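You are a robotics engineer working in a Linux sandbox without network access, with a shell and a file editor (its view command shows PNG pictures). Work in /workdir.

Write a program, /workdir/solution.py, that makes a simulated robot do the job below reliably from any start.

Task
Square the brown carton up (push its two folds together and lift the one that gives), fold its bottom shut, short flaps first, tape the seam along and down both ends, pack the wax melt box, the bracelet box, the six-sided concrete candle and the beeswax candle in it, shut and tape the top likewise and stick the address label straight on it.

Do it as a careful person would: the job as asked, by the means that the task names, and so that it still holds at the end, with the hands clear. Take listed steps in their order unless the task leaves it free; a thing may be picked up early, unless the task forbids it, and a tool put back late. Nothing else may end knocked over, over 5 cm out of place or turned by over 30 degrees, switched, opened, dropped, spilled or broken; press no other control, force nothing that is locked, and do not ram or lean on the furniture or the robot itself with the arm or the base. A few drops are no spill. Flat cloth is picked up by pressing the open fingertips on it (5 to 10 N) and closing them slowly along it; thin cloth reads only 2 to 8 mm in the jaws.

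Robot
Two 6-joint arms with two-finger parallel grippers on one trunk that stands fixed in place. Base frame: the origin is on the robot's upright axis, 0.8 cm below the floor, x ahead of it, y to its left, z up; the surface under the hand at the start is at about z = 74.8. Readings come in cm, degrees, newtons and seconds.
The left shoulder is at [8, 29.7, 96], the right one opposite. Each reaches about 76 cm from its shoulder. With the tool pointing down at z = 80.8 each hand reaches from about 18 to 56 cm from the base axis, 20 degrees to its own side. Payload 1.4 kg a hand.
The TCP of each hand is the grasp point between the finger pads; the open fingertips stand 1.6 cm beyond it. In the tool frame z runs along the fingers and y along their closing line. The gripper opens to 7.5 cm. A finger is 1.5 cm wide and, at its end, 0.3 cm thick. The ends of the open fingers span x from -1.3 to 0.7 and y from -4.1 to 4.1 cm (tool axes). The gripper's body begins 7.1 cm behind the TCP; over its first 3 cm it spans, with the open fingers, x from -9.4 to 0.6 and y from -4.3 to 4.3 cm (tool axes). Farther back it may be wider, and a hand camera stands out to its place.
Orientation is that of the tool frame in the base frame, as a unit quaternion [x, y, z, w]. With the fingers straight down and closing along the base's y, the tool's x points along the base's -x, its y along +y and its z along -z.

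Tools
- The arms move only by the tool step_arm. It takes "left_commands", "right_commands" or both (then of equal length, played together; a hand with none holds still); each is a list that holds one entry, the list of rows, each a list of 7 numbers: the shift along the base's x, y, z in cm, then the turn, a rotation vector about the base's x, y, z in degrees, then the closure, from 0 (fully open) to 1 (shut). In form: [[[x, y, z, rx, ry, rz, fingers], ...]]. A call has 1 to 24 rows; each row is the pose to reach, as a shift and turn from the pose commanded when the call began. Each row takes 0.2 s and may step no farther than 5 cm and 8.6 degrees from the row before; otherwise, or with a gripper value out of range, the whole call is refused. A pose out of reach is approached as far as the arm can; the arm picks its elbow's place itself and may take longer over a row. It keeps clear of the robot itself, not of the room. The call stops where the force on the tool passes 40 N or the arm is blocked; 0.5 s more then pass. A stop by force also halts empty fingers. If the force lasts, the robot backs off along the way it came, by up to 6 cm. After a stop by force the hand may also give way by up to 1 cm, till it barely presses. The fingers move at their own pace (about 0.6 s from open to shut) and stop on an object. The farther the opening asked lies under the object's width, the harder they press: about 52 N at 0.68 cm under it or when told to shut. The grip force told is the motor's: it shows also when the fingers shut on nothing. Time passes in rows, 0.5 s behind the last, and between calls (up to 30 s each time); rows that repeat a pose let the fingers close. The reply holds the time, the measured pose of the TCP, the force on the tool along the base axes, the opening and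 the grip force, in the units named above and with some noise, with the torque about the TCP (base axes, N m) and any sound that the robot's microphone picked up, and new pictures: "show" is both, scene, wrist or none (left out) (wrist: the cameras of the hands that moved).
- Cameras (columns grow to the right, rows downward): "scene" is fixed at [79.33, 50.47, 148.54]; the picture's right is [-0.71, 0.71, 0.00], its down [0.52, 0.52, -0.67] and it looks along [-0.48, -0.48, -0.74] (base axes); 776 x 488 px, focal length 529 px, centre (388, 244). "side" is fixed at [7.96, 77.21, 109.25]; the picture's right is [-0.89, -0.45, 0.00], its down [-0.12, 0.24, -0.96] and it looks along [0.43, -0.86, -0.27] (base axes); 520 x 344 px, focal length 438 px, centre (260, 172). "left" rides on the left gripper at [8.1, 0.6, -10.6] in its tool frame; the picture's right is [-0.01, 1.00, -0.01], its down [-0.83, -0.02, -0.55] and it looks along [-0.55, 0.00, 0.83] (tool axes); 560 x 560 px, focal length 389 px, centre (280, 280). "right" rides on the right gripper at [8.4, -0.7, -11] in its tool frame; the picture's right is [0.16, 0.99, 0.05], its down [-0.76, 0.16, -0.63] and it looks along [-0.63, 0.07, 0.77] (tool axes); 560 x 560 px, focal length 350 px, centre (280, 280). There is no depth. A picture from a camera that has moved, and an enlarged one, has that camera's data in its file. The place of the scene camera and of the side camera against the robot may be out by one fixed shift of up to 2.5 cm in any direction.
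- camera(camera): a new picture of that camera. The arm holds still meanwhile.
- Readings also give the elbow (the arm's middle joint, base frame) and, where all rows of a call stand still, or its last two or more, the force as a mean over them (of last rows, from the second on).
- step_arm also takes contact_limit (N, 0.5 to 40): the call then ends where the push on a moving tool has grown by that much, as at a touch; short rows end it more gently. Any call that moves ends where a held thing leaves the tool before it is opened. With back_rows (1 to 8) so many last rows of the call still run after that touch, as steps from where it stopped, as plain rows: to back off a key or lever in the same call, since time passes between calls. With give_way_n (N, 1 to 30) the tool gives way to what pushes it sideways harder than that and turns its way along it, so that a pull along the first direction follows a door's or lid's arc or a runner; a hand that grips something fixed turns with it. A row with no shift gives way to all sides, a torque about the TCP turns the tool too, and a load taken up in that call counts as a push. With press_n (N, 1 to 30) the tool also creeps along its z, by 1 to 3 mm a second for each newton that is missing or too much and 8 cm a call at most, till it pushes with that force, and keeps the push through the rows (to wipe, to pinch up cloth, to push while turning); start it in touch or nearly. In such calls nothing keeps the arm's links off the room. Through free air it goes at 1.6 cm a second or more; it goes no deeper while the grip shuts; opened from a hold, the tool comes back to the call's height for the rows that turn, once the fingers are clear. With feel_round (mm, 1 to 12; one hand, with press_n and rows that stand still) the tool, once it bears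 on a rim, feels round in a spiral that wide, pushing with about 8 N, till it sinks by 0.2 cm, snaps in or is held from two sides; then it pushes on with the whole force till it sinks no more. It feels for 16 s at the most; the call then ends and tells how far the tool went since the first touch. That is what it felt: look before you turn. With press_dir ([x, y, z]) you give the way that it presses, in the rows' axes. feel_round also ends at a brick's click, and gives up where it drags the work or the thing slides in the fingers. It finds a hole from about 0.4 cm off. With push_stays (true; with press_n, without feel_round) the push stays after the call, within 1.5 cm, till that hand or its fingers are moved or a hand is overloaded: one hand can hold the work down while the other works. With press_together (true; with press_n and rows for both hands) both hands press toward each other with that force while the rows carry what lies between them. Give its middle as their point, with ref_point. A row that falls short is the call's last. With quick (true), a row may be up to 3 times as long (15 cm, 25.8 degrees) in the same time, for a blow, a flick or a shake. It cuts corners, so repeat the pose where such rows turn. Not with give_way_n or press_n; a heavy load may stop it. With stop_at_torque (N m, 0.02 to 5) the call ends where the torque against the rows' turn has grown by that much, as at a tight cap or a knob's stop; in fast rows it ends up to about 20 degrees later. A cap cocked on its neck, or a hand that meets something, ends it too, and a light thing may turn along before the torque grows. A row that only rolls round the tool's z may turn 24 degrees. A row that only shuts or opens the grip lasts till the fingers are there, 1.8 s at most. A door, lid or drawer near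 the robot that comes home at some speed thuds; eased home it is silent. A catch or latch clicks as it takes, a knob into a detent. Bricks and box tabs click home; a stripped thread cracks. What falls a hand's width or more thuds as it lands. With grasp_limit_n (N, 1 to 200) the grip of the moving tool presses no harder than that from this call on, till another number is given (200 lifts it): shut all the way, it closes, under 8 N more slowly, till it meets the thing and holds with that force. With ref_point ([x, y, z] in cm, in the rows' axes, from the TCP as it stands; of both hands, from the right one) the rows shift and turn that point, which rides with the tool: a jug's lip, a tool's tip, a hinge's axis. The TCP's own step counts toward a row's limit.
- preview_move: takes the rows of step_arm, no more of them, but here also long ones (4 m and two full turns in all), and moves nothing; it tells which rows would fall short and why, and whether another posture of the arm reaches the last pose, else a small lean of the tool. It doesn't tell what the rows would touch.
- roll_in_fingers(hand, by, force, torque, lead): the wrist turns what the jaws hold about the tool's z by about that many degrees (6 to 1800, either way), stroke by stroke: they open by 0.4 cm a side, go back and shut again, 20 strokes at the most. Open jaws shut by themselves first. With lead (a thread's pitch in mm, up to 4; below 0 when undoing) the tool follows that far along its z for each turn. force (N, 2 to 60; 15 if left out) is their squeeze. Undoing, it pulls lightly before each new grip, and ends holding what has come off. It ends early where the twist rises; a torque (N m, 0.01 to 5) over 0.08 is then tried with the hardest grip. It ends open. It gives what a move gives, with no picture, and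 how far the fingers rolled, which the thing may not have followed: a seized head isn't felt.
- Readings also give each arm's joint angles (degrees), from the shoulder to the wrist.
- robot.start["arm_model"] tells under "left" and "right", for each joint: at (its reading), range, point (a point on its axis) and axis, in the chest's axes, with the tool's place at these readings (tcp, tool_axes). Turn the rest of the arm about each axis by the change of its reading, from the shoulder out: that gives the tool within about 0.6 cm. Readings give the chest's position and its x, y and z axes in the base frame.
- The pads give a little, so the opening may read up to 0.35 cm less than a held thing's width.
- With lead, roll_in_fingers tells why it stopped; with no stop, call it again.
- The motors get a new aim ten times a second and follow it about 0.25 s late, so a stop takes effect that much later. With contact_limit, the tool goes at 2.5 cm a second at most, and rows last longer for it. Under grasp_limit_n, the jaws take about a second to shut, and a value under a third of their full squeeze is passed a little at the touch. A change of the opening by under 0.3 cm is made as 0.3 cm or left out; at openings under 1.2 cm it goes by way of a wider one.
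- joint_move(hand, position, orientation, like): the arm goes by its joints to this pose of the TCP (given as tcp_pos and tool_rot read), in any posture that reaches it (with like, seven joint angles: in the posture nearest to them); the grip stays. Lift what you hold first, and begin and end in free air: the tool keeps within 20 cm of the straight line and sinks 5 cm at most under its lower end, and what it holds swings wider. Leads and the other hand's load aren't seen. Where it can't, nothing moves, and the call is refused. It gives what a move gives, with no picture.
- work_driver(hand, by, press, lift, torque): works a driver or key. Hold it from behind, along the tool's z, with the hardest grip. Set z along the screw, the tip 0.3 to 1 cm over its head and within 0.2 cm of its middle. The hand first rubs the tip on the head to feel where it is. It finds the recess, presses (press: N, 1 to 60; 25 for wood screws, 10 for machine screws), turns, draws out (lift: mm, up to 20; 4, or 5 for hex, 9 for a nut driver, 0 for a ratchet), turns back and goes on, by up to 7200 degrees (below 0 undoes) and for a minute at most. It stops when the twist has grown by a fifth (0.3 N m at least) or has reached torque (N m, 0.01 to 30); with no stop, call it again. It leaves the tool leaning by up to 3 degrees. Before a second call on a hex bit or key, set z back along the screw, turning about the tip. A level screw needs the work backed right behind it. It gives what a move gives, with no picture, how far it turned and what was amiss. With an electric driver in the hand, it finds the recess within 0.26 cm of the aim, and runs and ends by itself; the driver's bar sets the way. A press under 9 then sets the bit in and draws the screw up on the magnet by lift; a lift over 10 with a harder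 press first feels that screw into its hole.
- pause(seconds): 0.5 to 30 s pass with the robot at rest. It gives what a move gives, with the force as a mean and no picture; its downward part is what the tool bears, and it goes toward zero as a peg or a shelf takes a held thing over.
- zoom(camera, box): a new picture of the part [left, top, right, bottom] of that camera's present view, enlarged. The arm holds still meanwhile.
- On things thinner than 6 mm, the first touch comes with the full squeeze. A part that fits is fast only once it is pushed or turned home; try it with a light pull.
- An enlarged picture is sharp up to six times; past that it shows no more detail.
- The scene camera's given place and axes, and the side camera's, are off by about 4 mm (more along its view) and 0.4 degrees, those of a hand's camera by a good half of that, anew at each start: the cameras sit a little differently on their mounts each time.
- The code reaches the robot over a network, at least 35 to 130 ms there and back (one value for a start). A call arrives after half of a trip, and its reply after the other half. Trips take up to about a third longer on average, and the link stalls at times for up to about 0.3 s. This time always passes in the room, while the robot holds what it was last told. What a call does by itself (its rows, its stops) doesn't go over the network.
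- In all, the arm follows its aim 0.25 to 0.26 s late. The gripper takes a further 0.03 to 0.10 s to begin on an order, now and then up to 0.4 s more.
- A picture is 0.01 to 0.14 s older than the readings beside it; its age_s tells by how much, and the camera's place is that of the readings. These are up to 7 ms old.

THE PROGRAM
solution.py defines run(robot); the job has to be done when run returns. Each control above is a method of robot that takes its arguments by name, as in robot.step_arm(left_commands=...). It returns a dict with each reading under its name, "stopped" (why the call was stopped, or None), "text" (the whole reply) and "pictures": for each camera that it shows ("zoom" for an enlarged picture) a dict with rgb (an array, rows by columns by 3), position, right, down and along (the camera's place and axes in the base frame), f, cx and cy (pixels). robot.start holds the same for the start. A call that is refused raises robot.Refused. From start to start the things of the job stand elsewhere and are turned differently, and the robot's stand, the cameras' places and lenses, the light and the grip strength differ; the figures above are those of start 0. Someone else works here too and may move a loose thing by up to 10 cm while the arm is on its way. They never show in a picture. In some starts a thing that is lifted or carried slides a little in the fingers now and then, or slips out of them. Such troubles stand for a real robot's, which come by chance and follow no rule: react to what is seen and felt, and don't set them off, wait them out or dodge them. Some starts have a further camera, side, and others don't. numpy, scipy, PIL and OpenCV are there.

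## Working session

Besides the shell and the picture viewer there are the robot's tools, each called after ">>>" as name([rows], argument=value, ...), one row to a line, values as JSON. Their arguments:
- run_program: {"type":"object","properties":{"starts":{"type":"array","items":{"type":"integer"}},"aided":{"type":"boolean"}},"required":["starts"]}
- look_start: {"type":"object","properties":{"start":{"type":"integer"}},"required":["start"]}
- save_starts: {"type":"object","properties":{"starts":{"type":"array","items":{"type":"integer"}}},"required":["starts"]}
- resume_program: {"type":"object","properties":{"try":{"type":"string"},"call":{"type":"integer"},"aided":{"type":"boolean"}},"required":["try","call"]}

Start 0 reads:
time_s: 0.0
left_tcp_pos: [30.53, 25.13, 98.81]
left_tool_rot: [0.004, 1.0, -0.003, 0.003]
left_contact_force: [-1.2, 0.7, -0.3]
left_torque: [-0.01, 0.0, -0.03]
left_grip_width: 7.51
left_grip_force: 0.2
left_joint angles: [9.5, 4.3, 0.0, 98.3, 77.1, 89.8, 9.1]
left_elbow: [9.88, 29.28, 122.31]
right_tcp_pos: [26.56, -6.14, 98.89]
right_tool_rot: [-0.005, 1.0, 0.005, -0.001]
right_contact_force: [0.5, -0.1, 1.3]
right_torque: [-0.01, 0.0, 0.01]
right_grip_width: 7.51
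right_grip_force: 0.0
right_joint angles: [43.5, 15.9, 0.0, 84.4, 79.3, 89.5, 42.9]
right_elbow: [12.69, -23.61, 121.41]
chest position: [0.01, 0.0, 96.01]
chest axes: [[1.0, 0.0001, 0.0], [-0.0001, 1.0, 0.0], [0.0, 0.0, 1.0]]
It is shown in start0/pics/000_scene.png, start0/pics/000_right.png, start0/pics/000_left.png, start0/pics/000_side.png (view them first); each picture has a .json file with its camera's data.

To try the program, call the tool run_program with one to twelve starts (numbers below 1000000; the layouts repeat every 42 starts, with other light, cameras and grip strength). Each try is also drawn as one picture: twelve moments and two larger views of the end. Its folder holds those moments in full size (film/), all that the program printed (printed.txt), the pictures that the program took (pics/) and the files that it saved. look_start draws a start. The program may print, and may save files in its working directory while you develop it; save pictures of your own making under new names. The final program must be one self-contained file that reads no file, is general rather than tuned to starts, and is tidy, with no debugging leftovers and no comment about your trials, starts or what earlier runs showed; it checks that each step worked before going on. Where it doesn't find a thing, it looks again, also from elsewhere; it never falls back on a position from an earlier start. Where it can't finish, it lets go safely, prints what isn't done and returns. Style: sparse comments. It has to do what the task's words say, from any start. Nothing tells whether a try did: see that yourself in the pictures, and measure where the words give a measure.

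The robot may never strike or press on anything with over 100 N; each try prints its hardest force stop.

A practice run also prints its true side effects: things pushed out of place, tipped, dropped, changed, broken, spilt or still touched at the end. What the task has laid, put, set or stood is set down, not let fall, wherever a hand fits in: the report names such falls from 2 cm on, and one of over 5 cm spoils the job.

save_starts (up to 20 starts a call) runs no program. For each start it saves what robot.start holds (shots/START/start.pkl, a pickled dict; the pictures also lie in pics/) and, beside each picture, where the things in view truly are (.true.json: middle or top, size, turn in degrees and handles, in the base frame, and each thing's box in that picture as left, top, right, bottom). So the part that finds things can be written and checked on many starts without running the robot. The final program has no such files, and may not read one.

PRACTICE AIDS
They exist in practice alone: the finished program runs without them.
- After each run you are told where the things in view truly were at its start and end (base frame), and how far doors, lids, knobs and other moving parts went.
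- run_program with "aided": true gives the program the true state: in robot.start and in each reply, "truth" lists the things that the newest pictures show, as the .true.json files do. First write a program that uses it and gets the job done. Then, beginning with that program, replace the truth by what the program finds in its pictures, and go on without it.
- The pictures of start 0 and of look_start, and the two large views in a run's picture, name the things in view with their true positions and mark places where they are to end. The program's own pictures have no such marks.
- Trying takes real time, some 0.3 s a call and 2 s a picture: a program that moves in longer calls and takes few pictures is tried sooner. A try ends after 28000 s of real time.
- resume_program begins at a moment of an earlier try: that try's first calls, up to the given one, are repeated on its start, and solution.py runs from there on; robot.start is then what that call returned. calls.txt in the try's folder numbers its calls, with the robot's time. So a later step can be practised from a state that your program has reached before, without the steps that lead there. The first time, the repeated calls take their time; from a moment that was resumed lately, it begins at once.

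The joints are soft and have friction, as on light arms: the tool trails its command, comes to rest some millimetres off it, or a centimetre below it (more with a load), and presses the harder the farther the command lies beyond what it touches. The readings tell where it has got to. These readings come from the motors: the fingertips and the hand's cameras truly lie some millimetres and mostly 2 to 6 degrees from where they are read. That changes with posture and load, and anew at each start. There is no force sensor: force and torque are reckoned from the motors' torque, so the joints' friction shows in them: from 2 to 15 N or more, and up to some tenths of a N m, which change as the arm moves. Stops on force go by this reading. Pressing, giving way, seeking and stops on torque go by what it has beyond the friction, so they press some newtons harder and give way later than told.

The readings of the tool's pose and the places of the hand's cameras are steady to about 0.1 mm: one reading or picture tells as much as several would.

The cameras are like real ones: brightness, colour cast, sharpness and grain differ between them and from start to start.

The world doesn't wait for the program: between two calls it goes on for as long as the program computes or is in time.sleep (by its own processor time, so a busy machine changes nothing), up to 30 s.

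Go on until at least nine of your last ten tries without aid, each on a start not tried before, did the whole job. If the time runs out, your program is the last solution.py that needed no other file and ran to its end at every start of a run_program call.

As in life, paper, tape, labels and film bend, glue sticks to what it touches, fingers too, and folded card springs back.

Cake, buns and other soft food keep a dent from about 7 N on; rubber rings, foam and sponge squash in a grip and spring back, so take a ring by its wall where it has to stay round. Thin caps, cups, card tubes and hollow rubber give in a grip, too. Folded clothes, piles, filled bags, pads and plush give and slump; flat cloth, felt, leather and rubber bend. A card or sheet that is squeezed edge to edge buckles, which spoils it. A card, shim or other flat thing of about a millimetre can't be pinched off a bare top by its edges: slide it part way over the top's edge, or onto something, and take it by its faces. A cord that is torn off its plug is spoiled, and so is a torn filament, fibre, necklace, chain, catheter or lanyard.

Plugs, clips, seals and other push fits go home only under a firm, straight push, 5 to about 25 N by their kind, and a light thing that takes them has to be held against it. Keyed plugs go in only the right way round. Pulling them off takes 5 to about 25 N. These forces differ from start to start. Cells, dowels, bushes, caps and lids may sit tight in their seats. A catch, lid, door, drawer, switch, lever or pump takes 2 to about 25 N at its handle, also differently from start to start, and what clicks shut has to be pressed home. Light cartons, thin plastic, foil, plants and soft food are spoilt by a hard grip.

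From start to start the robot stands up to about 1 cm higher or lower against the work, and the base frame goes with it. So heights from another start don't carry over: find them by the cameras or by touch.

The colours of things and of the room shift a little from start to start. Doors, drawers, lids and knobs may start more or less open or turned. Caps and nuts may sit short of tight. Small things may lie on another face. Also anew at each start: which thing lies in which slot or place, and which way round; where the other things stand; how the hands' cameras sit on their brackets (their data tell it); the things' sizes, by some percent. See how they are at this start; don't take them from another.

```bash
cd /workdir; ls -laR . | head -60; nproc; free -g; python3 -V; pip list 2>/dev/null
```

```text
.:
total 16
drwxr-xr-x  4 agent agent 4096 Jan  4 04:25 .
drwxr-xr-x 22 root  root  4096 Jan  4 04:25 ..
drwxr-xr-x  2 agent agent 4096 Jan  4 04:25 pics
drwxr-xr-x  3 agent agent 4096 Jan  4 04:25 start0

./pics:
total 8
drwxr-xr-x 2 agent agent 4096 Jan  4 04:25 .
drwxr-xr-x 4 agent agent 4096 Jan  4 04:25 ..

./start0:
total 12
drwxr-xr-x 3 agent agent 4096 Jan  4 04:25 .
drwxr-xr-x 4 agent agent 4096 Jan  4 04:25 ..
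drwxr-xr-x 2 agent agent 4096 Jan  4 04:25 pics

./start0/pics:
total 1684
drwxr-xr-x 2 agent agent   4096 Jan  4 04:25 .
drwxr-xr-x 3 agent agent   4096 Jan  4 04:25 ..
-rw-r--r-- 1 agent agent    196 Jan  1  1970 000_left.json
-rw-r--r-- 1 agent agent 467069 Jan  1  1970 000_left.png
-rw-r--r-- 1 agent agent    196 Jan  1  1970 000_right.json
-rw-r--r-- 1 agent agent 335010 Jan  1  1970 000_right.png
-rw-r--r-- 1 agent agent    195 Jan  1  1970 000_scene.json
-rw-r--r-- 1 agent agent 590806 Jan  1  1970 000_scene.png
-rw-r--r-- 1 agent agent    196 Jan  1  1970 000_side.json
-rw-r--r-- 1 agent agent 295677 Jan  1  1970 000_side.png
2
               total        used        free      shared  buff/cache   available
Mem:               3           0           3           0           0           3
Swap:              0           0           0
Python 3.13.15
```

View /workdir/start0/pics/000_scene.png

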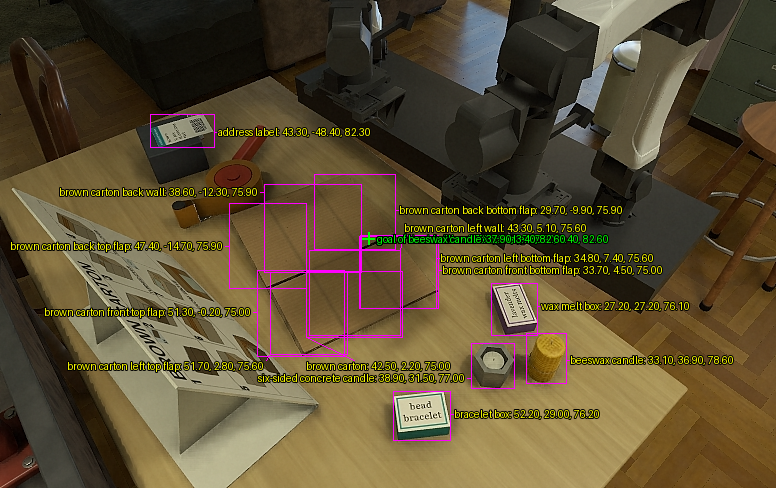

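View /workdir/start0/pics/000_right.png

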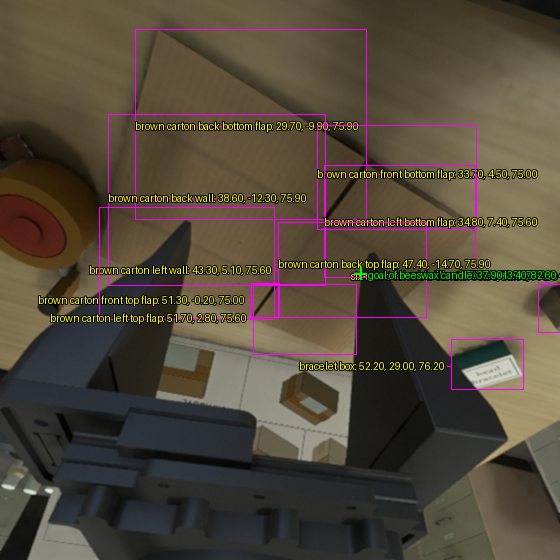

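View /workdir/start0/pics/000_left.png

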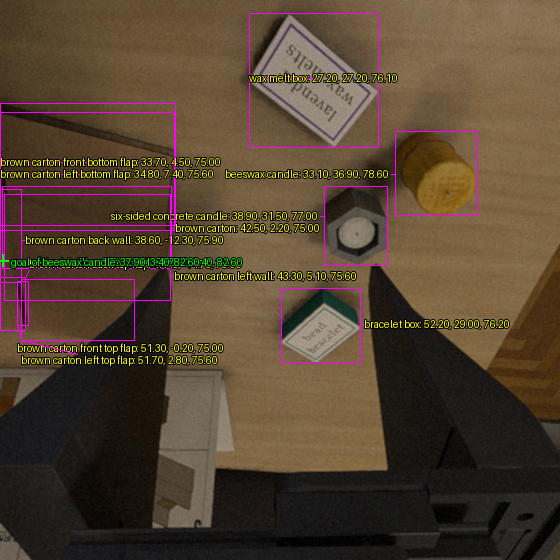

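View /workdir/start0/pics/000_side.png

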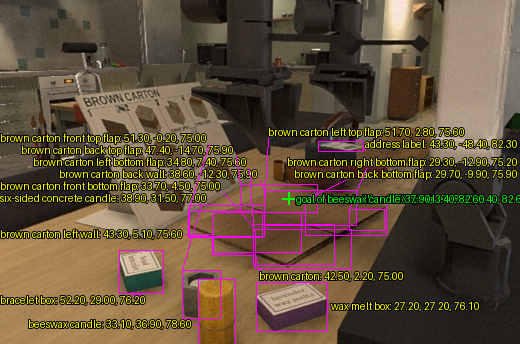

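>>> save_starts(starts=[0,1,2,3,4,5,6,7,8,9,10,11,12,13,14,15,16,17,18,19])

```text
shots/0: start.pkl, pics/000_scene.true.json, pics/000_right.true.json, pics/000_left.true.json, pics/000_side.true.json
shots/1: start.pkl, pics/000_scene.true.json, pics/000_right.true.json, pics/000_left.true.json, pics/000_side.true.json
shots/2: start.pkl, pics/000_scene.true.json, pics/000_right.true.json, pics/000_left.true.json, pics/000_side.true.json
shots/3: start.pkl, pics/000_scene.true.json, pics/000_right.true.json, pics/000_left.true.json, pics/000_side.true.json
shots/4: start.pkl, pics/000_scene.true.json, pics/000_right.true.json, pics/000_left.true.json, pics/000_side.true.json
shots/5: start.pkl, pics/000_scene.true.json, pics/000_right.true.json, pics/000_left.true.json, pics/000_side.true.json
shots/6: start.pkl, pics/000_scene.true.json, pics/000_right.true.json, pics/000_left.true.json, pics/000_side.true.json
shots/7: start.pkl, pics/000_scene.true.json, pics/000_right.true.json, pics/000_left.true.json, pics/000_side.true.json
shots/8: start.pkl, pics/000_scene.true.json, pics/000_right.true.json, pics/000_left.true.json, pics/000_side.true.json
shots/9: start.pkl, pics/000_scene.true.json, pics/000_right.true.json, pics/000_left.true.json, pics/000_side.true.json
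shots/10: start.pkl, pics/000_scene.true.json, pics/000_right.true.json, pics/000_left.true.json, pics/000_side.true.json
shots/11: start.pkl, pics/000_scene.true.json, pics/000_right.true.json, pics/000_left.true.json, pics/000_side.true.json
shots/12: start.pkl, pics/000_scene.true.json, pics/000_right.true.json, pics/000_left.true.json, pics/000_side.true.json
shots/13: start.pkl, pics/000_scene.true.json, pics/000_right.true.json, pics/000_left.true.json, pics/000_side.true.json
shots/14: start.pkl, pics/000_scene.true.json, pics/000_right.true.json, pics/000_left.true.json, pics/000_side.true.json
shots/15: start.pkl, pics/000_scene.true.json, pics/000_right.true.json, pics/000_left.true.json, pics/000_side.true.json
shots/16: start.pkl, pics/000_scene.true.json, pics/000_right.true.json, pics/000_left.true.json, pics/000_side.true.json
shots/17: start.pkl, pics/000_scene.true.json, pics/000_right.true.json, pics/000_left.true.json, pics/000_side.true.json
shots/18: start.pkl, pics/000_scene.true.json, pics/000_right.true.json, pics/000_left.true.json, pics/000_side.true.json
shots/19: start.pkl, pics/000_scene.true.json, pics/000_right.true.json, pics/000_left.true.json, pics/000_side.true.json
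```

```bash
cd /workdir; ls -R . | head -80; cat start0/pics/*.json; python3 -c "import numpy, scipy, cv2, PIL; print(numpy.__version__, scipy.__version__, cv2.__version__, PIL.__version__)"; python3 -c "import mujoco"; python3 -c "import matplotlib"; which gcc g++ cc
```

```text
.:
pics
shots
start0

./pics:

./shots:
0
1
10
11
12
13
14
15
16
17
18
19
2
3
4
5
6
7
8
9

./shots/0:
pics
start.pkl

./shots/0/pics:
000_left.json
000_left.png
000_left.true.json
000_right.json
000_right.png
000_right.true.json
000_scene.json
000_scene.png
000_scene.true.json
000_side.json
000_side.png
000_side.true.json

./shots/1:
pics
start.pkl

./shots/1/pics:
000_left.json
000_left.png
000_left.true.json
000_right.json
000_right.png
000_right.true.json
000_scene.json
000_scene.png
000_scene.true.json
000_side.json
000_side.png
000_side.true.json

./shots/10:
pics
start.pkl

./shots/10/pics:
000_left.json
000_left.png
000_left.true.json
000_right.json
000_right.png
000_right.true.json
000_scene.json
000_scene.png
000_scene.true.json
000_side.json
{"position": [22.35, 25.81, 109.42], "right": [0.0204, 0.9998, 0.0006], "down": [0.8306, -0.0172, 0.5566], "along": [0.5565, -0.0108, -0.8308], "f": 389.2, "cx": 280.0, "cy": 280.0, "age_s": 0.12}{"position": [18.21, -7.11, 109.88], "right": [-0.1756, 0.9838, -0.0368], "down": [0.7592, 0.1592, 0.631], "along": [0.6267, 0.0828, -0.7749], "f": 350.2, "cx": 280.0, "cy": 280.0, "age_s": 0.113}{"position": [79.33, 50.47, 148.54], "right": [-0.7063, 0.7079, 0.0], "down": [0.5232, 0.522, -0.6736], "along": [-0.4768, -0.4758, -0.7391], "f": 529.2, "cx": 388.0, "cy": 244.0, "age_s": 0.124}{"position": [7.96, 77.21, 109.25], "right": [-0.8948, -0.4464, 0.0], "down": [-0.1185, 0.2376, -0.9641], "along": [0.4304, -0.8627, -0.2655], "f": 438.4, "cx": 260.0, "cy":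 172.0, "age_s": 0.125}2.3.5 1.16.1 4.12.0 12.3.0Traceback (most recent call last):
  File "<string>", line 1, in <module>
    import matplotlib
ModuleNotFoundError: No module named 'matplotlib'
which: no gcc in (/usr/local/sbin:/usr/local/bin:/usr/sbin:/usr/bin:/sbin:/bin)
which: no g++ in (/usr/local/sbin:/usr/local/bin:/usr/sbin:/usr/bin:/sbin:/bin)
which: no cc in (/usr/local/sbin:/usr/local/bin:/usr/sbin:/usr/bin:/sbin:/bin)
```

```bash
cd /workdir; cat shots/0/pics/000_scene.true.json; echo; python3 -c "
import pickle
d=pickle.load(open('shots/0/start.pkl','rb'))
for k,v in d.items():
    if k=='pictures':
        for c,p in v.items(): print(c,{a:(b if a!='rgb' else b.shape) for a,b in p.items()})
    else: print(k,':',v)
"
```

```text
{"time_s": 0.0, "things": [{"name": "brown carton", "centre": [42.5, 2.2, 75.0], "size": [21.0, 10.6, 0.4], "yaw": -105.0, "tilt": 0, "foot_top_z": [74.8, 75.1], "box": [306, 271, 402, 337]}, {"name": "wax melt box", "centre": [27.2, 27.2, 76.1], "size": [8.3, 5.1, 2.5], "yaw": -126.0, "tilt": 0, "foot_top_z": [74.8, 77.3], "box": [491, 283, 537, 335]}, {"name": "brown carton inside", "top": [37.9, 3.4, 82.6], "size": [19.8, 13.8], "yaw": -105.0}, {"name": "bracelet box", "centre": [52.2, 29.0, 76.2], "size": [7.3, 5.4, 2.9], "yaw": 141.0, "tilt": 0, "foot_top_z": [74.8, 77.7], "box": [393, 391, 450, 440]}, {"name": "six-sided concrete candle", "centre": [38.9, 31.5, 77.0], "size": [5.1, 5.9, 4.4], "yaw": 159.0, "tilt": 0, "foot_top_z": [74.8, 79.1], "box": [471, 343, 514, 388]}, {"name": "beeswax candle", "centre": [33.1, 36.9, 78.6], "size": [4.3, 4.3, 7.7], "yaw": -90.0, "tilt": 0, "foot_top_z": [74.8, 82.5], "box": [526, 333, 566, 383]}, {"name": "address label", "centre": [43.3, -48.4, 82.3], "size": [7.6, 11.4, 0.0], "yaw": -105.0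, "tilt": 0, "foot_top_z": [82.2, 82.4], "box": [150, 114, 214, 147]}, {"name": "brown carton back bottom flap", "centre": [29.7, -9.9, 75.9], "handles": [[26.0, -12.4, 75.9]], "moves": "turns", "axis": [-0.26, -0.96, 0.0], "pivot": [33.4, -10.9, 75.9], "now": 0.0, "shut_open": [90.0, 0.0], "box": [314, 174, 395, 249]}, {"name": "brown carton right bottom flap", "centre": [29.3, -12.9, 75.2], "handles": [[27.1, -9.8, 75.1]], "moves": "turns", "axis": [0.26, 0.96, -0.03], "pivot": [33.0, -13.9, 75.2], "now": -0.0, "shut_open": [90.0, 0.0]}, {"name": "brown carton back wall", "centre": [38.6, -12.3, 75.9], "moves": "turns", "axis": [-0.96, 0.26, 0.0], "pivot": [35.8, -22.4, 75.7], "now": 178.0, "shut_open": [90.0, 0.0], "box": [264, 184, 361, 272]}, {"name": "brown carton front bottom flap", "centre": [33.7, 4.5, 75.0], "handles": [[31.7, 8.6, 75.0]], "moves": "turns", "axis": [0.26, 0.96, 0.0], "pivot": [37.4, 3.5, 75.0], "now": 0.0, "shut_open": [90.0, 0.0], "box": [360, 235, 438, 308]}, {"name": "brown carton left bottom flap", "centre": [34.8, 7.4, 75.6], "handles": [[31.3, 5.8, 75.7]], "moves": "turns", "axis": [-0.26, -0.96, 0.03], "pivot": [38.5, 6.3, 75.6], "now": 0.0, "shut_open": [90.0, 0.0], "box": [359, 236, 436, 308]}, {"name": "brown carton left wall", "centre": [43.3, 5.1, 75.6], "moves": "turns", "axis": [-0.96, 0.26, 0.0], "pivot": [41.3, -2.2, 75.7], "now": 2.0, "shut_open": [90.0, 0.0], "box": [309, 250, 400, 335]}, {"name": "brown carton back top flap", "centre": [47.4, -14.7, 75.9], "handles": [[50.2, -15.5, 75.9]], "moves": "turns", "axis": [0.26, 0.96, 0.0], "pivot": [43.7, -13.7, 75.9], "now": 0.0, "shut_open": [90.0, 0.0], "box": [229, 203, 306, 288]}, {"name": "brown carton front top flap", "centre": [51.3, -0.2, 75.0], "handles": [[54.2, -1.0, 75.0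]], "moves": "turns", "axis": [-0.26, -0.96, 0.0], "pivot": [47.6, 0.8, 75.0], "now": 0.0, "shut_open": [90.0, 0.0], "box": [257, 270, 344, 356]}, {"name": "brown carton left top flap", "centre": [51.7, 2.8, 75.6], "handles": [[54.6, 2.0, 75.6]], "moves": "turns", "axis": [0.26, 0.96, -0.03], "pivot": [48.0, 3.8, 75.6], "now": 0.0, "shut_open": [90.0, 0.0], "box": [270, 272, 347, 354]}]}
stopped : None
text : time_s: 0.0
left_tcp_pos: [30.53, 25.13, 98.81]
left_tool_rot: [0.004, 1.0, -0.003, 0.003]
left_contact_force: [-1.2, 0.7, -0.3]
left_torque: [-0.01, 0.0, -0.03]
left_grip_width: 7.51
left_grip_force: 0.2
left_joint angles: [9.5, 4.3, 0.0, 98.3, 77.1, 89.8, 9.1]
left_elbow: [9.88, 29.28, 122.31]
right_tcp_pos: [26.56, -6.14, 98.89]
right_tool_rot: [-0.005, 1.0, 0.005, -0.001]
right_contact_force: [0.5, -0.1, 1.3]
right_torque: [-0.01, 0.0, 0.01]
right_grip_width: 7.51
right_grip_force: 0.0
right_joint angles: [43.5, 15.9, 0.0, 84.4, 79.3, 89.5, 42.9]
right_elbow: [12.69, -23.61, 121.41]
chest position: [0.01, 0.0, 96.01]
chest axes: [[1.0, 0.0001, 0.0], [-0.0001, 1.0, 0.0], [0.0, 0.0, 1.0]]
time_s : 0.0
left_tcp_pos : [30.53, 25.13, 98.81]
left_tool_rot : [0.004, 1.0, -0.003, 0.003]
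left_contact_force : [-1.2, 0.7, -0.3]
left_torque : [-0.01, 0.0, -0.03]
left_grip_width : 7.51
left_grip_force : 0.2
left_joint angles : [9.5, 4.3, 0.0, 98.3, 77.1, 89.8, 9.1]
left_elbow : [9.88, 29.28, 122.31]
right_tcp_pos : [26.56, -6.14, 98.89]
right_tool_rot : [-0.005, 1.0, 0.005, -0.001]
right_contact_force : [0.5, -0.1, 1.3]
right_torque : [-0.01, 0.0, 0.01]
right_grip_width : 7.51
right_grip_force : 0.0
right_joint angles : [43.5, 15.9, 0.0, 84.4, 79.3, 89.5, 42.9]
right_elbow : [12.69, -23.61, 121.41]
chest position : [0.01, 0.0, 96.01]
chest axes : [[1.0, 0.0001, 0.0], [-0.0001, 1.0, 0.0], [0.0, 0.0, 1.0]]
scene {'position': array([ 79.33,  50.47, 148.54]), 'right': array([-0.7063,  0.7079,  0.    ]), 'down': array([ 0.5232,  0.522 , -0.6736]), 'along': array([-0.4768, -0.4758, -0.7391]), 'f': 529.2, 'cx': 388.0, 'cy': 244.0, 'age_s': 0.124, 'rgb': (488, 776, 3)}
right {'position': array([ 18.21,  -7.11, 109.88]), 'right': array([-0.1756,  0.9838, -0.0368]), 'down': array([0.7592, 0.1592, 0.631 ]), 'along': array([ 0.6267,  0.0828, -0.7749]), 'f': 350.2, 'cx': 280.0, 'cy': 280.0, 'age_s': 0.113, 'rgb': (560, 560, 3)}
left {'position': array([ 22.35,  25.81, 109.42]), 'right': array([2.040e-02, 9.998e-01, 6.000e-04]), 'down': array([ 0.8306, -0.0172,  0.5566]), 'along': array([ 0.5565, -0.0108, -0.8308]), 'f': 389.2, 'cx': 280.0, 'cy': 280.0, 'age_s': 0.12, 'rgb': (560, 560, 3)}
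side {'position': array([  7.96,  77.21, 109.25]), 'right': array([-0.8948, -0.4464,  0.    ]), 'down': array([-0.1185,  0.2376, -0.9641]), 'along': array([ 0.4304, -0.8627, -0.2655]), 'f': 438.4, 'cx': 260.0, 'cy': 172.0, 'age_s': 0.125, 'rgb': (344, 520, 3)}
arm_model : {'left': {'at': [9.51, 4.31, 0.0, 98.25, 77.11, 89.78, 9.09], 'range': [[-148.0, 173.0], [-88.0, 118.0], [0.0, 0.0], [2.0, 175.0], [-88.0, 88.0], [2.0, 178.0], [-118.0, 118.0]], 'point': [[6.0, 30.0, -4.09], [7.97, 29.67, 0.0], [7.97, 29.67, 0.0], [9.93, 29.34, 26.33], [34.8, 25.17, 26.85], [38.74, 24.51, 19.47], [34.86, 25.15, 15.92]], 'axis': [[0.0, 0.0, -1.0], [0.1652, 0.9863, 0.0], [0.0, 0.0, 0.0], [0.1652, 0.9863, 0.0], [0.1652, 0.9863, 0.0], [0.9862, -0.1652, 0.0057], [-0.005, 0.0047, 1.0]], 'slides': [False, False, False, False, False, False, False], 'tcp': [30.53, 25.12, 2.8], 'tool_axes': [[-1.0, 0.0074, -0.005], [0.0074, 1.0, -0.0047], [0.005, -0.0047, -1.0]]}, 'right': {'at': [43.52, 15.9, 0.0, 84.39, 79.32, 89.49, 42.94], 'range': [[-148.0, 173.0], [-88.0, 118.0], [0.0, 0.0], [2.0, 175.0], [-88.0, 88.0], [2.0, 178.0], [-118.0, 118.0]], 'point': [[6.0, -30.0, -4.09], [7.45, -28.62, 0.0], [7.45, -28.62, 0.0], [12.69, -23.64, 25.39], [30.95, -6.3, 26.92], [33.85, -3.55, 19.54], [30.98, -6.23, 15.99]], 'axis': [[0.0, 0.0, 1.0], [-0.6887, 0.7251, 0.0], [0.0, 0.0, 0.0], [-0.6887, 0.7251, 0.0], [-0.6887, 0.7251, 0.0], [-0.7251, -0.6886, -0.0068], [-0.0012, 0.0111, -0.9999]], 'slides': [False, False, False, False, False, False, False], 'tcp': [26.57, -6.13, 2.89], 'tool_axes': [[-0.9999, -0.0103, 0.0011], [-0.0103, 0.9999, 0.0111], [-0.0012, 0.0111, -0.9999]]}}
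```

View /workdir/shots/0/pics/000_scene.png

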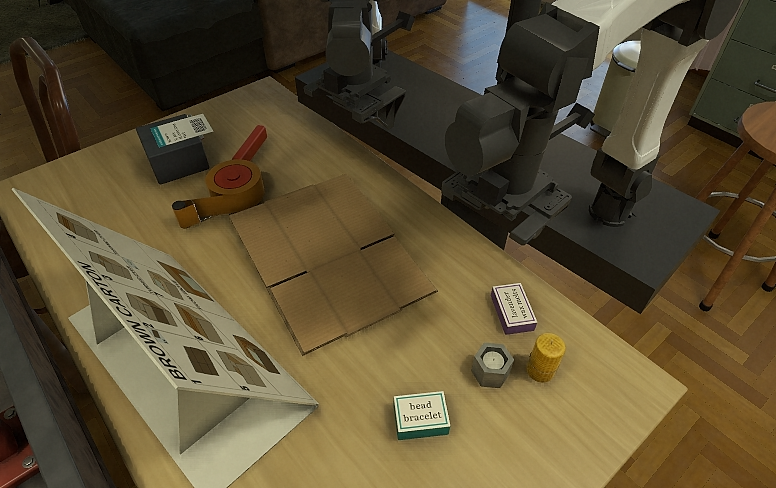

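```bash
cd /workdir; mkdir -p view; cat > tools_m.py <<'E'
import sys,cv2,numpy as np
def montage(files,out,cols,scale=1.0):
    ims=[cv2.imread(f) if isinstance(f,str) else f for f in files]
    ims=[i for i in ims if i is not None]
    h=max(i.shape[0] for i in ims); w=max(i.shape[1] for i in ims)
    rows=(len(ims)+cols-1)//cols
    M=np.zeros((rows*h,cols*w,3),np.uint8)
    for k,i in enumerate(ims):
        M[k//cols*h:k//cols*h+i.shape[0],k%cols*w:k%cols*w+i.shape[1]]=i
    if scale!=1: M=cv2.resize(M,None,fx=scale,fy=scale,interpolation=cv2.INTER_AREA)
    cv2.imwrite(out,M)
if __name__=='__main__':
    montage(sys.argv[4:],sys.argv[1],int(sys.argv[2]),float(sys.argv[3]))
E
python3 tools_m.py view/a.png 3 0.8 shots/{1,2,3,4,5,6,7,8,9}/pics/000_scene.png
python3 - <<'E'
import json,pickle,glob
for s in range(20):
    d=pickle.load(open(f'/workdir/shots/{s}/start.pkl','rb'))
    T={}
    for f in glob.glob(f'/workdir/shots/{s}/pics/*.true.json'):
        for t in json.load(open(f))['things']: T[t['name']]=t
    print(s,list(d['pictures']),d['pictures']['scene']['position'],d['pictures']['scene']['f'],d['left_tcp_pos'],d['right_tcp_pos'],d['chest position'])
    for n,t in T.items():
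        if 'moves' not in t: print('   ',n,t.get('centre',t.get('top')),t['size'],t['yaw'],t.get('tilt'),t.get('foot_top_z'))
E
```

```text
0 ['scene', 'right', 'left', 'side'] [ 79.33  50.47 148.54] 529.2 [30.53, 25.13, 98.81] [26.56, -6.14, 98.89] [0.01, 0.0, 96.01]
    brown carton [42.5, 2.2, 75.0] [21.0, 10.6, 0.4] -105.0 0 [74.8, 75.1]
    wax melt box [27.2, 27.2, 76.1] [8.3, 5.1, 2.5] -126.0 0 [74.8, 77.3]
    brown carton inside [37.9, 3.4, 82.6] [19.8, 13.8] -105.0 None None
    bracelet box [52.2, 29.0, 76.2] [7.3, 5.4, 2.9] 141.0 0 [74.8, 77.7]
    six-sided concrete candle [38.9, 31.5, 77.0] [5.1, 5.9, 4.4] 159.0 0 [74.8, 79.1]
    beeswax candle [33.1, 36.9, 78.6] [4.3, 4.3, 7.7] -90.0 0 [74.8, 82.5]
    address label [43.3, -48.4, 82.3] [7.6, 11.4, 0.0] -105.0 0 [82.2, 82.4]
1 ['scene', 'right', 'left', 'side'] [111.85  15.62 147.65] 626.7 [18.77, 52.65, 102.43] [27.26, -0.86, 97.06] [-0.01, 0.0, 96.0]
    brown carton [39.3, 11.7, 73.7] [21.0, 10.6, 0.4] -92.0 0 [73.5, 73.9]
    wax melt box [46.1, 38.5, 74.8] [8.4, 5.1, 2.6] -168.0 0 [73.5, 76.1]
    brown carton inside [34.6, 11.9, 81.4] [19.8, 13.8] -92.0 None None
    bracelet box [60.2, 24.2, 75.0] [7.4, 5.4, 3.0] -57.0 0 [73.5, 76.5]
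    six-sided concrete candle [31.4, 34.4, 75.5] [4.7, 5.4, 4.0] -82.0 0 [73.5, 77.5]
    beeswax candle [35.9, 46.3, 77.1] [3.9, 3.9, 7.1] -26.0 0 [73.5, 80.6]
    address label [39.1, -45.5, 81.0] [7.6, 11.4, 0.0] -99.0 0 [81.0, 81.1]
2 ['scene', 'right', 'left', 'side'] [ 24.36  61.75 167.45] 562.2 [21.84, 50.52, 98.16] [26.76, -6.17, 98.29] [0.02, -0.01, 95.99]
    brown carton [47.5, 6.8, 74.3] [21.0, 10.6, 0.4] -91.0 0 [74.1, 74.5]
    wax melt box [50.8, 45.7, 75.5] [8.8, 5.4, 2.7] -172.0 0 [74.1, 76.8]
    brown carton inside [42.8, 7.0, 82.0] [19.8, 13.8] -91.0 None None
    bracelet box [61.2, 30.7, 75.7] [7.8, 5.7, 3.1] -45.0 0 [74.1, 77.2]
    six-sided concrete candle [49.0, 27.1, 76.3] [5.1, 5.9, 4.4] 179.0 0 [74.1, 78.5]
    beeswax candle [38.6, 22.5, 78.0] [4.3, 4.3, 7.8] 14.0 0 [74.1, 81.9]
    address label [51.1, -45.8, 81.6] [7.6, 11.4, 0.0] -73.0 0 [81.6, 81.7]
3 ['scene', 'right', 'left', 'side'] [ 11.72 -71.49 199.76] 670.4 [33.56, 21.11, 99.09] [26.52, -7.08, 99.11] [-0.01, 0.0, 95.99]
    brown carton [47.7, -0.6, 75.1] [21.0, 10.6, 0.4] -71.0 0 [74.9, 75.4]
    wax melt box [69.7, 29.7, 76.1] [8.1, 4.9, 2.5] -103.0 0 [74.9, 77.4]
    brown carton inside [43.3, -2.1, 82.8] [19.8, 13.8] -71.0 None None
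    bracelet box [57.2, 24.9, 76.3] [7.1, 5.2, 2.8] -77.0 0 [74.9, 77.8]
    six-sided concrete candle [45.3, 20.7, 77.1] [5.2, 5.9, 4.4] 20.0 0 [74.9, 79.3]
    beeswax candle [41.3, 43.5, 78.8] [4.3, 4.3, 7.8] 4.0 0 [74.9, 82.7]
    address label [72.1, -48.9, 82.4] [7.6, 11.4, 0.0] -95.0 0 [82.4, 82.5]
4 ['scene', 'right', 'left', 'side'] [  9.53 100.4  163.81] 670.4 [28.39, 17.97, 101.28] [26.27, -7.66, 97.86] [-0.0, 0.01, 96.0]
    brown carton [32.8, -1.2, 73.5] [21.0, 10.6, 0.4] -21.0 0 [73.3, 73.7]
    wax melt box [56.1, 17.3, 74.7] [8.7, 5.3, 2.7] -142.0 0 [73.3, 76.0]
    brown carton inside [31.2, -5.6, 81.2] [19.8, 13.8] -21.0 None None
    bracelet box [40.9, 39.7, 74.9] [7.7, 5.7, 3.1] 81.0 0 [73.3, 76.4]
    six-sided concrete candle [35.9, 27.2, 75.6] [5.3, 6.1, 4.6] 175.0 0 [73.3, 77.9]
    beeswax candle [43.7, 21.1, 77.4] [4.5, 4.5, 8.1] -52.0 0 [73.3, 81.4]
    address label [58.9, -39.5, 80.9] [7.6, 11.4, 0.0] -96.0 0 [80.8, 80.9]
    red tape gun [39.9, -28.6, 76.2] [30.7, 12.5, 5.8] -52.0 0 [73.3, 79.1]
5 ['scene', 'right', 'left', 'side'] [  6.57  84.05 141.69] 611.6 [30.33, 34.5, 101.4] [27.24, -0.7, 99.39] [0.01, 0.02, 96.01]
    brown carton [37.4, 10.6, 74.8] [21.0, 10.6, 0.4] -70.0 0 [74.6, 74.9]
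    wax melt box [58.1, 46.6, 76.0] [9.0, 5.5, 2.7] 171.0 0 [74.6, 77.3]
    brown carton inside [33.0, 8.9, 82.4] [19.8, 13.8] -70.0 None None
    bracelet box [38.8, 35.9, 76.2] [7.9, 5.8, 3.2] 9.0 0 [74.6, 77.8]
    six-sided concrete candle [35.8, 49.9, 76.9] [5.4, 6.2, 4.7] -63.0 0 [74.6, 79.3]
    beeswax candle [28.9, 29.8, 78.7] [4.5, 4.5, 8.2] -63.0 0 [74.6, 82.8]
    address label [57.2, -42.5, 82.1] [7.6, 11.4, 0.0] -85.0 0 [82.0, 82.2]
6 ['scene', 'right', 'left', 'side'] [ 24.67  70.76 168.29] 475.6 [17.54, 53.32, 98.11] [27.31, -0.14, 98.19] [-0.0, 0.01, 95.98]
    brown carton [53.4, 17.7, 74.9] [21.0, 10.6, 0.4] -100.0 0 [74.7, 75.0]
    wax melt box [59.7, 49.2, 76.1] [9.0, 5.5, 2.8] -142.0 0 [74.7, 77.5]
    brown carton inside [48.7, 18.5, 82.5] [19.8, 13.8] -100.0 None None
    bracelet box [45.2, 54.6, 76.3] [8.0, 5.9, 3.2] -43.0 0 [74.7, 77.9]
    six-sided concrete candle [54.9, 34.6, 76.7] [4.6, 5.4, 4.0] -73.0 0 [74.7, 78.7]
    beeswax candle [36.1, 41.5, 78.2] [3.9, 3.9, 7.1] -71.0 0 [74.7, 81.8]
    address label [63.5, -34.0, 82.2] [7.6, 11.4, 0.0] -105.0 0 [82.1, 82.3]
    red tape gun [55.9, -17.5, 77.6] [30.7, 12.5, 5.8] 45.0 0 [74.7, 80.5]
7 ['scene', 'right', 'left', 'side'] [ -1.64  47.41 163.4 ] 654.9 [26.43, 45.85, 96.99] [29.71, -15.25, 99.9] [0.0, -0.0, 96.01]
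    wax melt box [49.4, 15.3, 74.8] [8.6, 5.3, 2.6] -158.0 0 [73.5, 76.1]
    brown carton inside [36.6, -6.2, 81.3] [19.8, 13.8] -97.0 None None
    bracelet box [58.8, 25.4, 75.0] [7.6, 5.6, 3.0] -169.0 0 [73.5, 76.5]
    six-sided concrete candle [41.3, 35.5, 75.6] [4.8, 5.6, 4.2] 102.0 0 [73.5, 77.6]
    beeswax candle [34.5, 12.2, 77.2] [4.1, 4.1, 7.4] 71.0 0 [73.5, 80.8]
    address label [30.6, -59.2, 81.0] [7.6, 11.4, 0.0] -122.0 0 [80.9, 81.1]
8 ['scene', 'right', 'left', 'side'] [ 12.75 -69.67 154.15] 545.3 [29.14, 26.9, 99.31] [27.05, -3.4, 99.43] [-0.0, 0.01, 96.0]
    brown carton [48.3, 11.8, 75.0] [21.0, 10.6, 0.4] -90.0 0 [74.8, 75.2]
    wax melt box [50.5, 42.8, 76.1] [8.3, 5.1, 2.5] -143.0 0 [74.8, 77.4]
    brown carton inside [43.5, 11.7, 82.7] [19.8, 13.8] -90.0 None None
    bracelet box [42.1, 31.2, 76.3] [7.4, 5.4, 2.9] 163.0 0 [74.8, 77.8]
    six-sided concrete candle [53.7, 30.1, 77.1] [5.3, 6.1, 4.6] 91.0 0 [74.8, 79.4]
    beeswax candle [26.6, 33.5, 78.9] [4.5, 4.5, 8.1] 109.0 0 [74.8, 82.9]
    address label [56.5, -45.3, 82.3] [7.6, 11.4, 0.0] -107.0 0 [82.3, 82.4]
9 ['scene', 'right', 'left', 'side'] [ 72.09  61.95 163.04] 515.6 [22.56, 49.71, 100.56] [26.62, -6.0, 98.72] [-0.0, 0.01, 96.0]
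    brown carton [43.0, 7.0, 74.9] [21.0, 10.6, 0.4] -70.0 0 [74.7, 75.1]
    wax melt box [62.6, 1.8, 76.1] [8.8, 5.4, 2.7] -70.0 0 [74.7, 77.4]
    brown carton inside [38.5, 5.4, 82.6] [19.8, 13.8] -70.0 None None
    bracelet box [53.8, 33.3, 76.3] [7.8, 5.7, 3.1] 1.0 0 [74.7, 77.8]
    six-sided concrete candle [37.2, 28.0, 76.9] [5.0, 5.8, 4.3] -33.0 0 [74.7, 79.0]
    beeswax candle [49.3, 48.1, 78.5] [4.2, 4.2, 7.6] -72.0 0 [74.7, 82.3]
    address label [59.9, -46.1, 82.2] [7.6, 11.4, 0.0] -49.0 0 [82.2, 82.3]
    red tape gun [50.5, -25.9, 77.6] [30.7, 12.5, 5.8] 37.0 0 [74.7, 80.5]
10 ['scene', 'right', 'left', 'side'] [ 84.58 -61.58 151.6 ] 540.4 [31.2, 24.3, 97.5] [26.51, -6.33, 101.91] [-0.01, 0.03, 96.01]
    brown carton [34.2, 3.5, 73.4] [21.0, 10.6, 0.4] -70.0 0 [73.2, 73.5]
    wax melt box [45.5, 31.8, 74.6] [8.9, 5.4, 2.7] 41.0 0 [73.2, 75.9]
    brown carton inside [29.7, 1.9, 81.0] [19.8, 13.8] -70.0 None None
    bracelet box [58.9, 37.0, 74.8] [7.8, 5.7, 3.1] 144.0 0 [73.2, 76.3]
    six-sided concrete candle [26.5, 27.0, 75.4] [5.2, 6.0, 4.5] 138.0 0 [73.2, 77.7]
    beeswax candle [34.6, 21.1, 77.2] [4.4, 4.4, 7.9] -16.0 0 [73.2, 81.1]
    address label [43.9, -46.9, 80.7] [7.6, 11.4, 0.0] -93.0 0 [80.6, 80.8]
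11 ['scene', 'right', 'left', 'side'] [104.1  -12.62 162.67] 650.5 [32.1, 23.27, 98.36] [27.19, -2.55, 98.46] [-0.01, 0.01, 96.0]
    brown carton [43.7, 5.2, 75.1] [21.0, 10.6, 0.4] -80.0 0 [74.9, 75.3]
    wax melt box [50.9, 42.6, 76.2] [8.5, 5.2, 2.6] 25.0 0 [74.9, 77.5]
    brown carton inside [39.1, 4.3, 82.8] [19.8, 13.8] -80.0 None None
    bracelet box [40.1, 33.8, 76.4] [7.5, 5.5, 3.0] -14.0 0 [74.9, 77.9]
    six-sided concrete candle [49.1, 29.4, 76.9] [4.7, 5.4, 4.0] 143.0 0 [74.9, 78.9]
    beeswax candle [64.2, 22.1, 78.5] [3.9, 3.9, 7.1] 83.0 0 [74.9, 82.0]
    address label [34.9, -45.6, 82.4] [7.6, 11.4, 0.0] -101.0 0 [82.4, 82.5]
    red tape gun [43.1, -25.4, 77.8] [30.7, 12.5, 5.8] -23.0 0 [74.9, 80.7]
12 ['scene', 'right', 'left', 'side'] [ 25.57 -53.79 157.73] 435.2 [31.35, 39.23, 97.96] [27.26, 1.08, 98.05] [-0.0, -0.01, 95.98]
    brown carton [50.4, 17.7, 74.2] [21.0, 10.6, 0.4] -124.0 0 [74.0, 74.3]
    wax melt box [55.1, 44.9, 75.3] [8.5, 5.2, 2.6] -83.0 0 [74.0, 76.6]
    brown carton inside [46.5, 20.3, 81.8] [19.8, 13.8] -124.0 None None
    bracelet box [67.8, 42.5, 75.5] [7.5, 5.5, 3.0] -145.0 0 [74.0, 77.0]
    six-sided concrete candle [68.4, 34.1, 76.1] [4.9, 5.7, 4.3] 65.0 0 [74.0, 78.3]
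    beeswax candle [48.0, 52.2, 77.8] [4.2, 4.2, 7.5] -32.0 0 [74.0, 81.5]
    address label [51.3, -36.8, 81.5] [7.6, 11.4, 0.0] -96.0 0 [81.4, 81.6]
    red tape gun [45.5, -20.4, 76.9] [30.7, 12.5, 5.8] 5.0 0 [74.0, 79.8]
13 ['scene', 'right', 'left', 'side'] [ 21.79  65.92 162.1 ] 634.3 [21.2, 50.84, 97.84] [26.83, -5.23, 97.93] [0.0, -0.0, 96.0]
    brown carton [46.9, 9.9, 74.3] [21.0, 10.6, 0.4] -91.0 0 [74.1, 74.4]
    wax melt box [45.5, 40.3, 75.5] [9.0, 5.5, 2.8] 21.0 0 [74.1, 76.9]
    brown carton inside [42.2, 10.0, 81.9] [19.8, 13.8] -91.0 None None
    bracelet box [64.4, 23.8, 75.7] [8.0, 5.8, 3.2] -104.0 0 [74.1, 77.3]
    six-sided concrete candle [46.2, 27.4, 76.2] [4.9, 5.6, 4.2] 147.0 0 [74.1, 78.3]
    beeswax candle [56.5, 33.8, 77.8] [4.1, 4.1, 7.4] -70.0 0 [74.1, 81.5]
    address label [49.2, -47.0, 81.6] [7.6, 11.4, 0.0] -89.0 0 [81.5, 81.7]
14 ['scene', 'right', 'left', 'side'] [106.11 -15.37 154.06] 558.7 [32.79, 25.99, 98.39] [26.72, -6.33, 98.39] [-0.01, 0.0, 96.01]
    brown carton [35.3, 4.8, 74.8] [21.0, 10.6, 0.4] -86.0 0 [74.6, 74.9]
    wax melt box [58.3, 13.4, 75.8] [8.1, 4.9, 2.5] -3.0 0 [74.6, 77.1]
    brown carton inside [30.6, 4.4, 82.4] [19.8, 13.8] -86.0 None None
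    bracelet box [45.9, 27.5, 76.0] [7.1, 5.2, 2.8] 102.0 0 [74.6, 77.4]
    six-sided concrete candle [31.4, 29.8, 76.7] [4.9, 5.7, 4.2] 82.0 0 [74.6, 78.8]
    beeswax candle [39.4, 43.0, 78.3] [4.1, 4.1, 7.4] 68.0 0 [74.6, 82.0]
    address label [41.3, -48.3, 82.1] [7.6, 11.4, 0.0] -92.0 0 [82.0, 82.2]
15 ['scene', 'right', 'left', 'side'] [ 19.93  55.63 172.75] 604.1 [19.63, 52.13, 100.41] [27.28, -2.77, 98.07] [0.01, -0.01, 95.99]
    brown carton [51.1, 15.2, 74.1] [21.0, 10.6, 0.4] -73.0 0 [74.0, 74.3]
    wax melt box [33.6, 36.3, 75.4] [9.1, 5.5, 2.8] -94.0 0 [74.0, 76.7]
    brown carton inside [46.6, 13.8, 81.8] [19.8, 13.8] -73.0 None None
    bracelet box [51.5, 38.1, 75.6] [8.0, 5.9, 3.2] 137.0 0 [74.0, 77.2]
    six-sided concrete candle [66.4, 19.9, 76.1] [5.0, 5.8, 4.3] -38.0 0 [74.0, 78.3]
    beeswax candle [47.2, 49.0, 77.8] [4.2, 4.2, 7.6] 78.0 0 [74.0, 81.6]
    address label [58.4, -37.7, 81.5] [7.6, 11.4, 0.0] -79.0 0 [81.4, 81.6]
16 ['scene', 'right', 'left', 'side'] [ 15.29 -66.03 151.68] 630.8 [34.83, 25.33, 98.59] [26.9, -4.36, 98.62] [0.01, -0.0, 96.0]
    brown carton [41.2, 3.6, 74.6] [21.0, 10.6, 0.4] -76.0 0 [74.4, 74.8]
    wax melt box [61.0, 28.3, 75.7] [8.5, 5.2, 2.6] 59.0 0 [74.4, 77.0]
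    brown carton inside [36.6, 2.5, 82.3] [19.8, 13.8] -76.0 None None
    bracelet box [49.5, 22.1, 75.9] [7.5, 5.5, 3.0] 44.0 0 [74.4, 77.4]
    six-sided concrete candle [64.8, 11.0, 76.6] [5.1, 5.9, 4.4] -177.0 0 [74.4, 78.8]
    beeswax candle [49.9, 37.3, 78.3] [4.3, 4.3, 7.7] 85.0 0 [74.4, 82.1]
    address label [68.3, -40.2, 81.9] [7.6, 11.4, 0.0] -98.0 0 [81.9, 82.0]
17 ['scene', 'right', 'left', 'side'] [ 15.71 -59.86 162.79] 449.0 [29.12, 26.63, 102.69] [26.8, -5.14, 100.92] [-0.01, -0.01, 96.0]
    wax melt box [60.9, 31.3, 75.0] [8.1, 5.0, 2.5] -59.0 0 [73.8, 76.2]
    brown carton inside [45.2, 12.8, 81.6] [19.8, 13.8] -130.0 None None
    bracelet box [60.8, 42.5, 75.2] [7.2, 5.3, 2.9] -92.0 0 [73.8, 76.6]
    six-sided concrete candle [43.7, 32.2, 75.9] [4.9, 5.7, 4.2] 10.0 0 [73.8, 78.0]
    beeswax candle [34.4, 29.3, 77.5] [4.1, 4.1, 7.4] -95.0 0 [73.8, 81.2]
    address label [52.0, -44.2, 81.3] [7.6, 11.4, 0.0] -102.0 0 [81.2, 81.3]
18 ['scene', 'right', 'left', 'side'] [  5.53 -70.31 153.7 ] 455.6 [33.77, 20.74, 97.44] [26.77, -5.72, 100.63] [-0.0, 0.0, 96.0]
    brown carton [41.8, 3.8, 74.0] [21.0, 10.6, 0.4] -73.0 0 [73.7, 74.2]
    wax melt box [59.7, 20.0, 75.0] [8.6, 5.3, 2.6] 93.0 0 [73.7, 76.3]
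    brown carton inside [37.4, 2.4, 81.6] [19.8, 13.8] -73.0 None None
    bracelet box [57.0, 38.5, 75.2] [7.6, 5.6, 3.0] -157.0 0 [73.7, 76.7]
    six-sided concrete candle [33.4, 20.9, 75.8] [4.9, 5.6, 4.2] 20.0 0 [73.7, 77.9]
    beeswax candle [45.2, 27.0, 77.4] [4.1, 4.1, 7.4] 145.0 0 [73.7, 81.1]
    address label [38.5, -47.2, 81.2] [7.6, 11.4, 0.0] -84.0 0 [81.1, 81.3]
19 ['scene', 'right', 'left', 'side'] [101.49   0.99 167.06] 645.2 [28.05, 18.07, 103.3] [26.88, -4.64, 97.9] [-0.01, -0.0, 96.01]
    brown carton [44.2, 4.5, 74.1] [21.0, 10.6, 0.4] -123.0 0 [73.9, 74.3]
    wax melt box [28.5, 17.3, 75.3] [9.2, 5.6, 2.8] -85.0 0 [73.9, 76.7]
    brown carton inside [40.3, 7.1, 81.8] [19.8, 13.8] -123.0 None None
    bracelet box [53.0, 20.1, 75.5] [8.1, 5.9, 3.2] 68.0 0 [73.9, 77.2]
    six-sided concrete candle [33.0, 28.1, 76.1] [5.0, 5.7, 4.3] -147.0 0 [73.9, 78.2]
    beeswax candle [50.0, 39.4, 77.7] [4.2, 4.2, 7.6] -52.0 0 [73.9, 81.5]
    address label [39.3, -56.9, 81.4] [7.6, 11.4, 0.0] -54.0 0 [81.4, 81.5]
```

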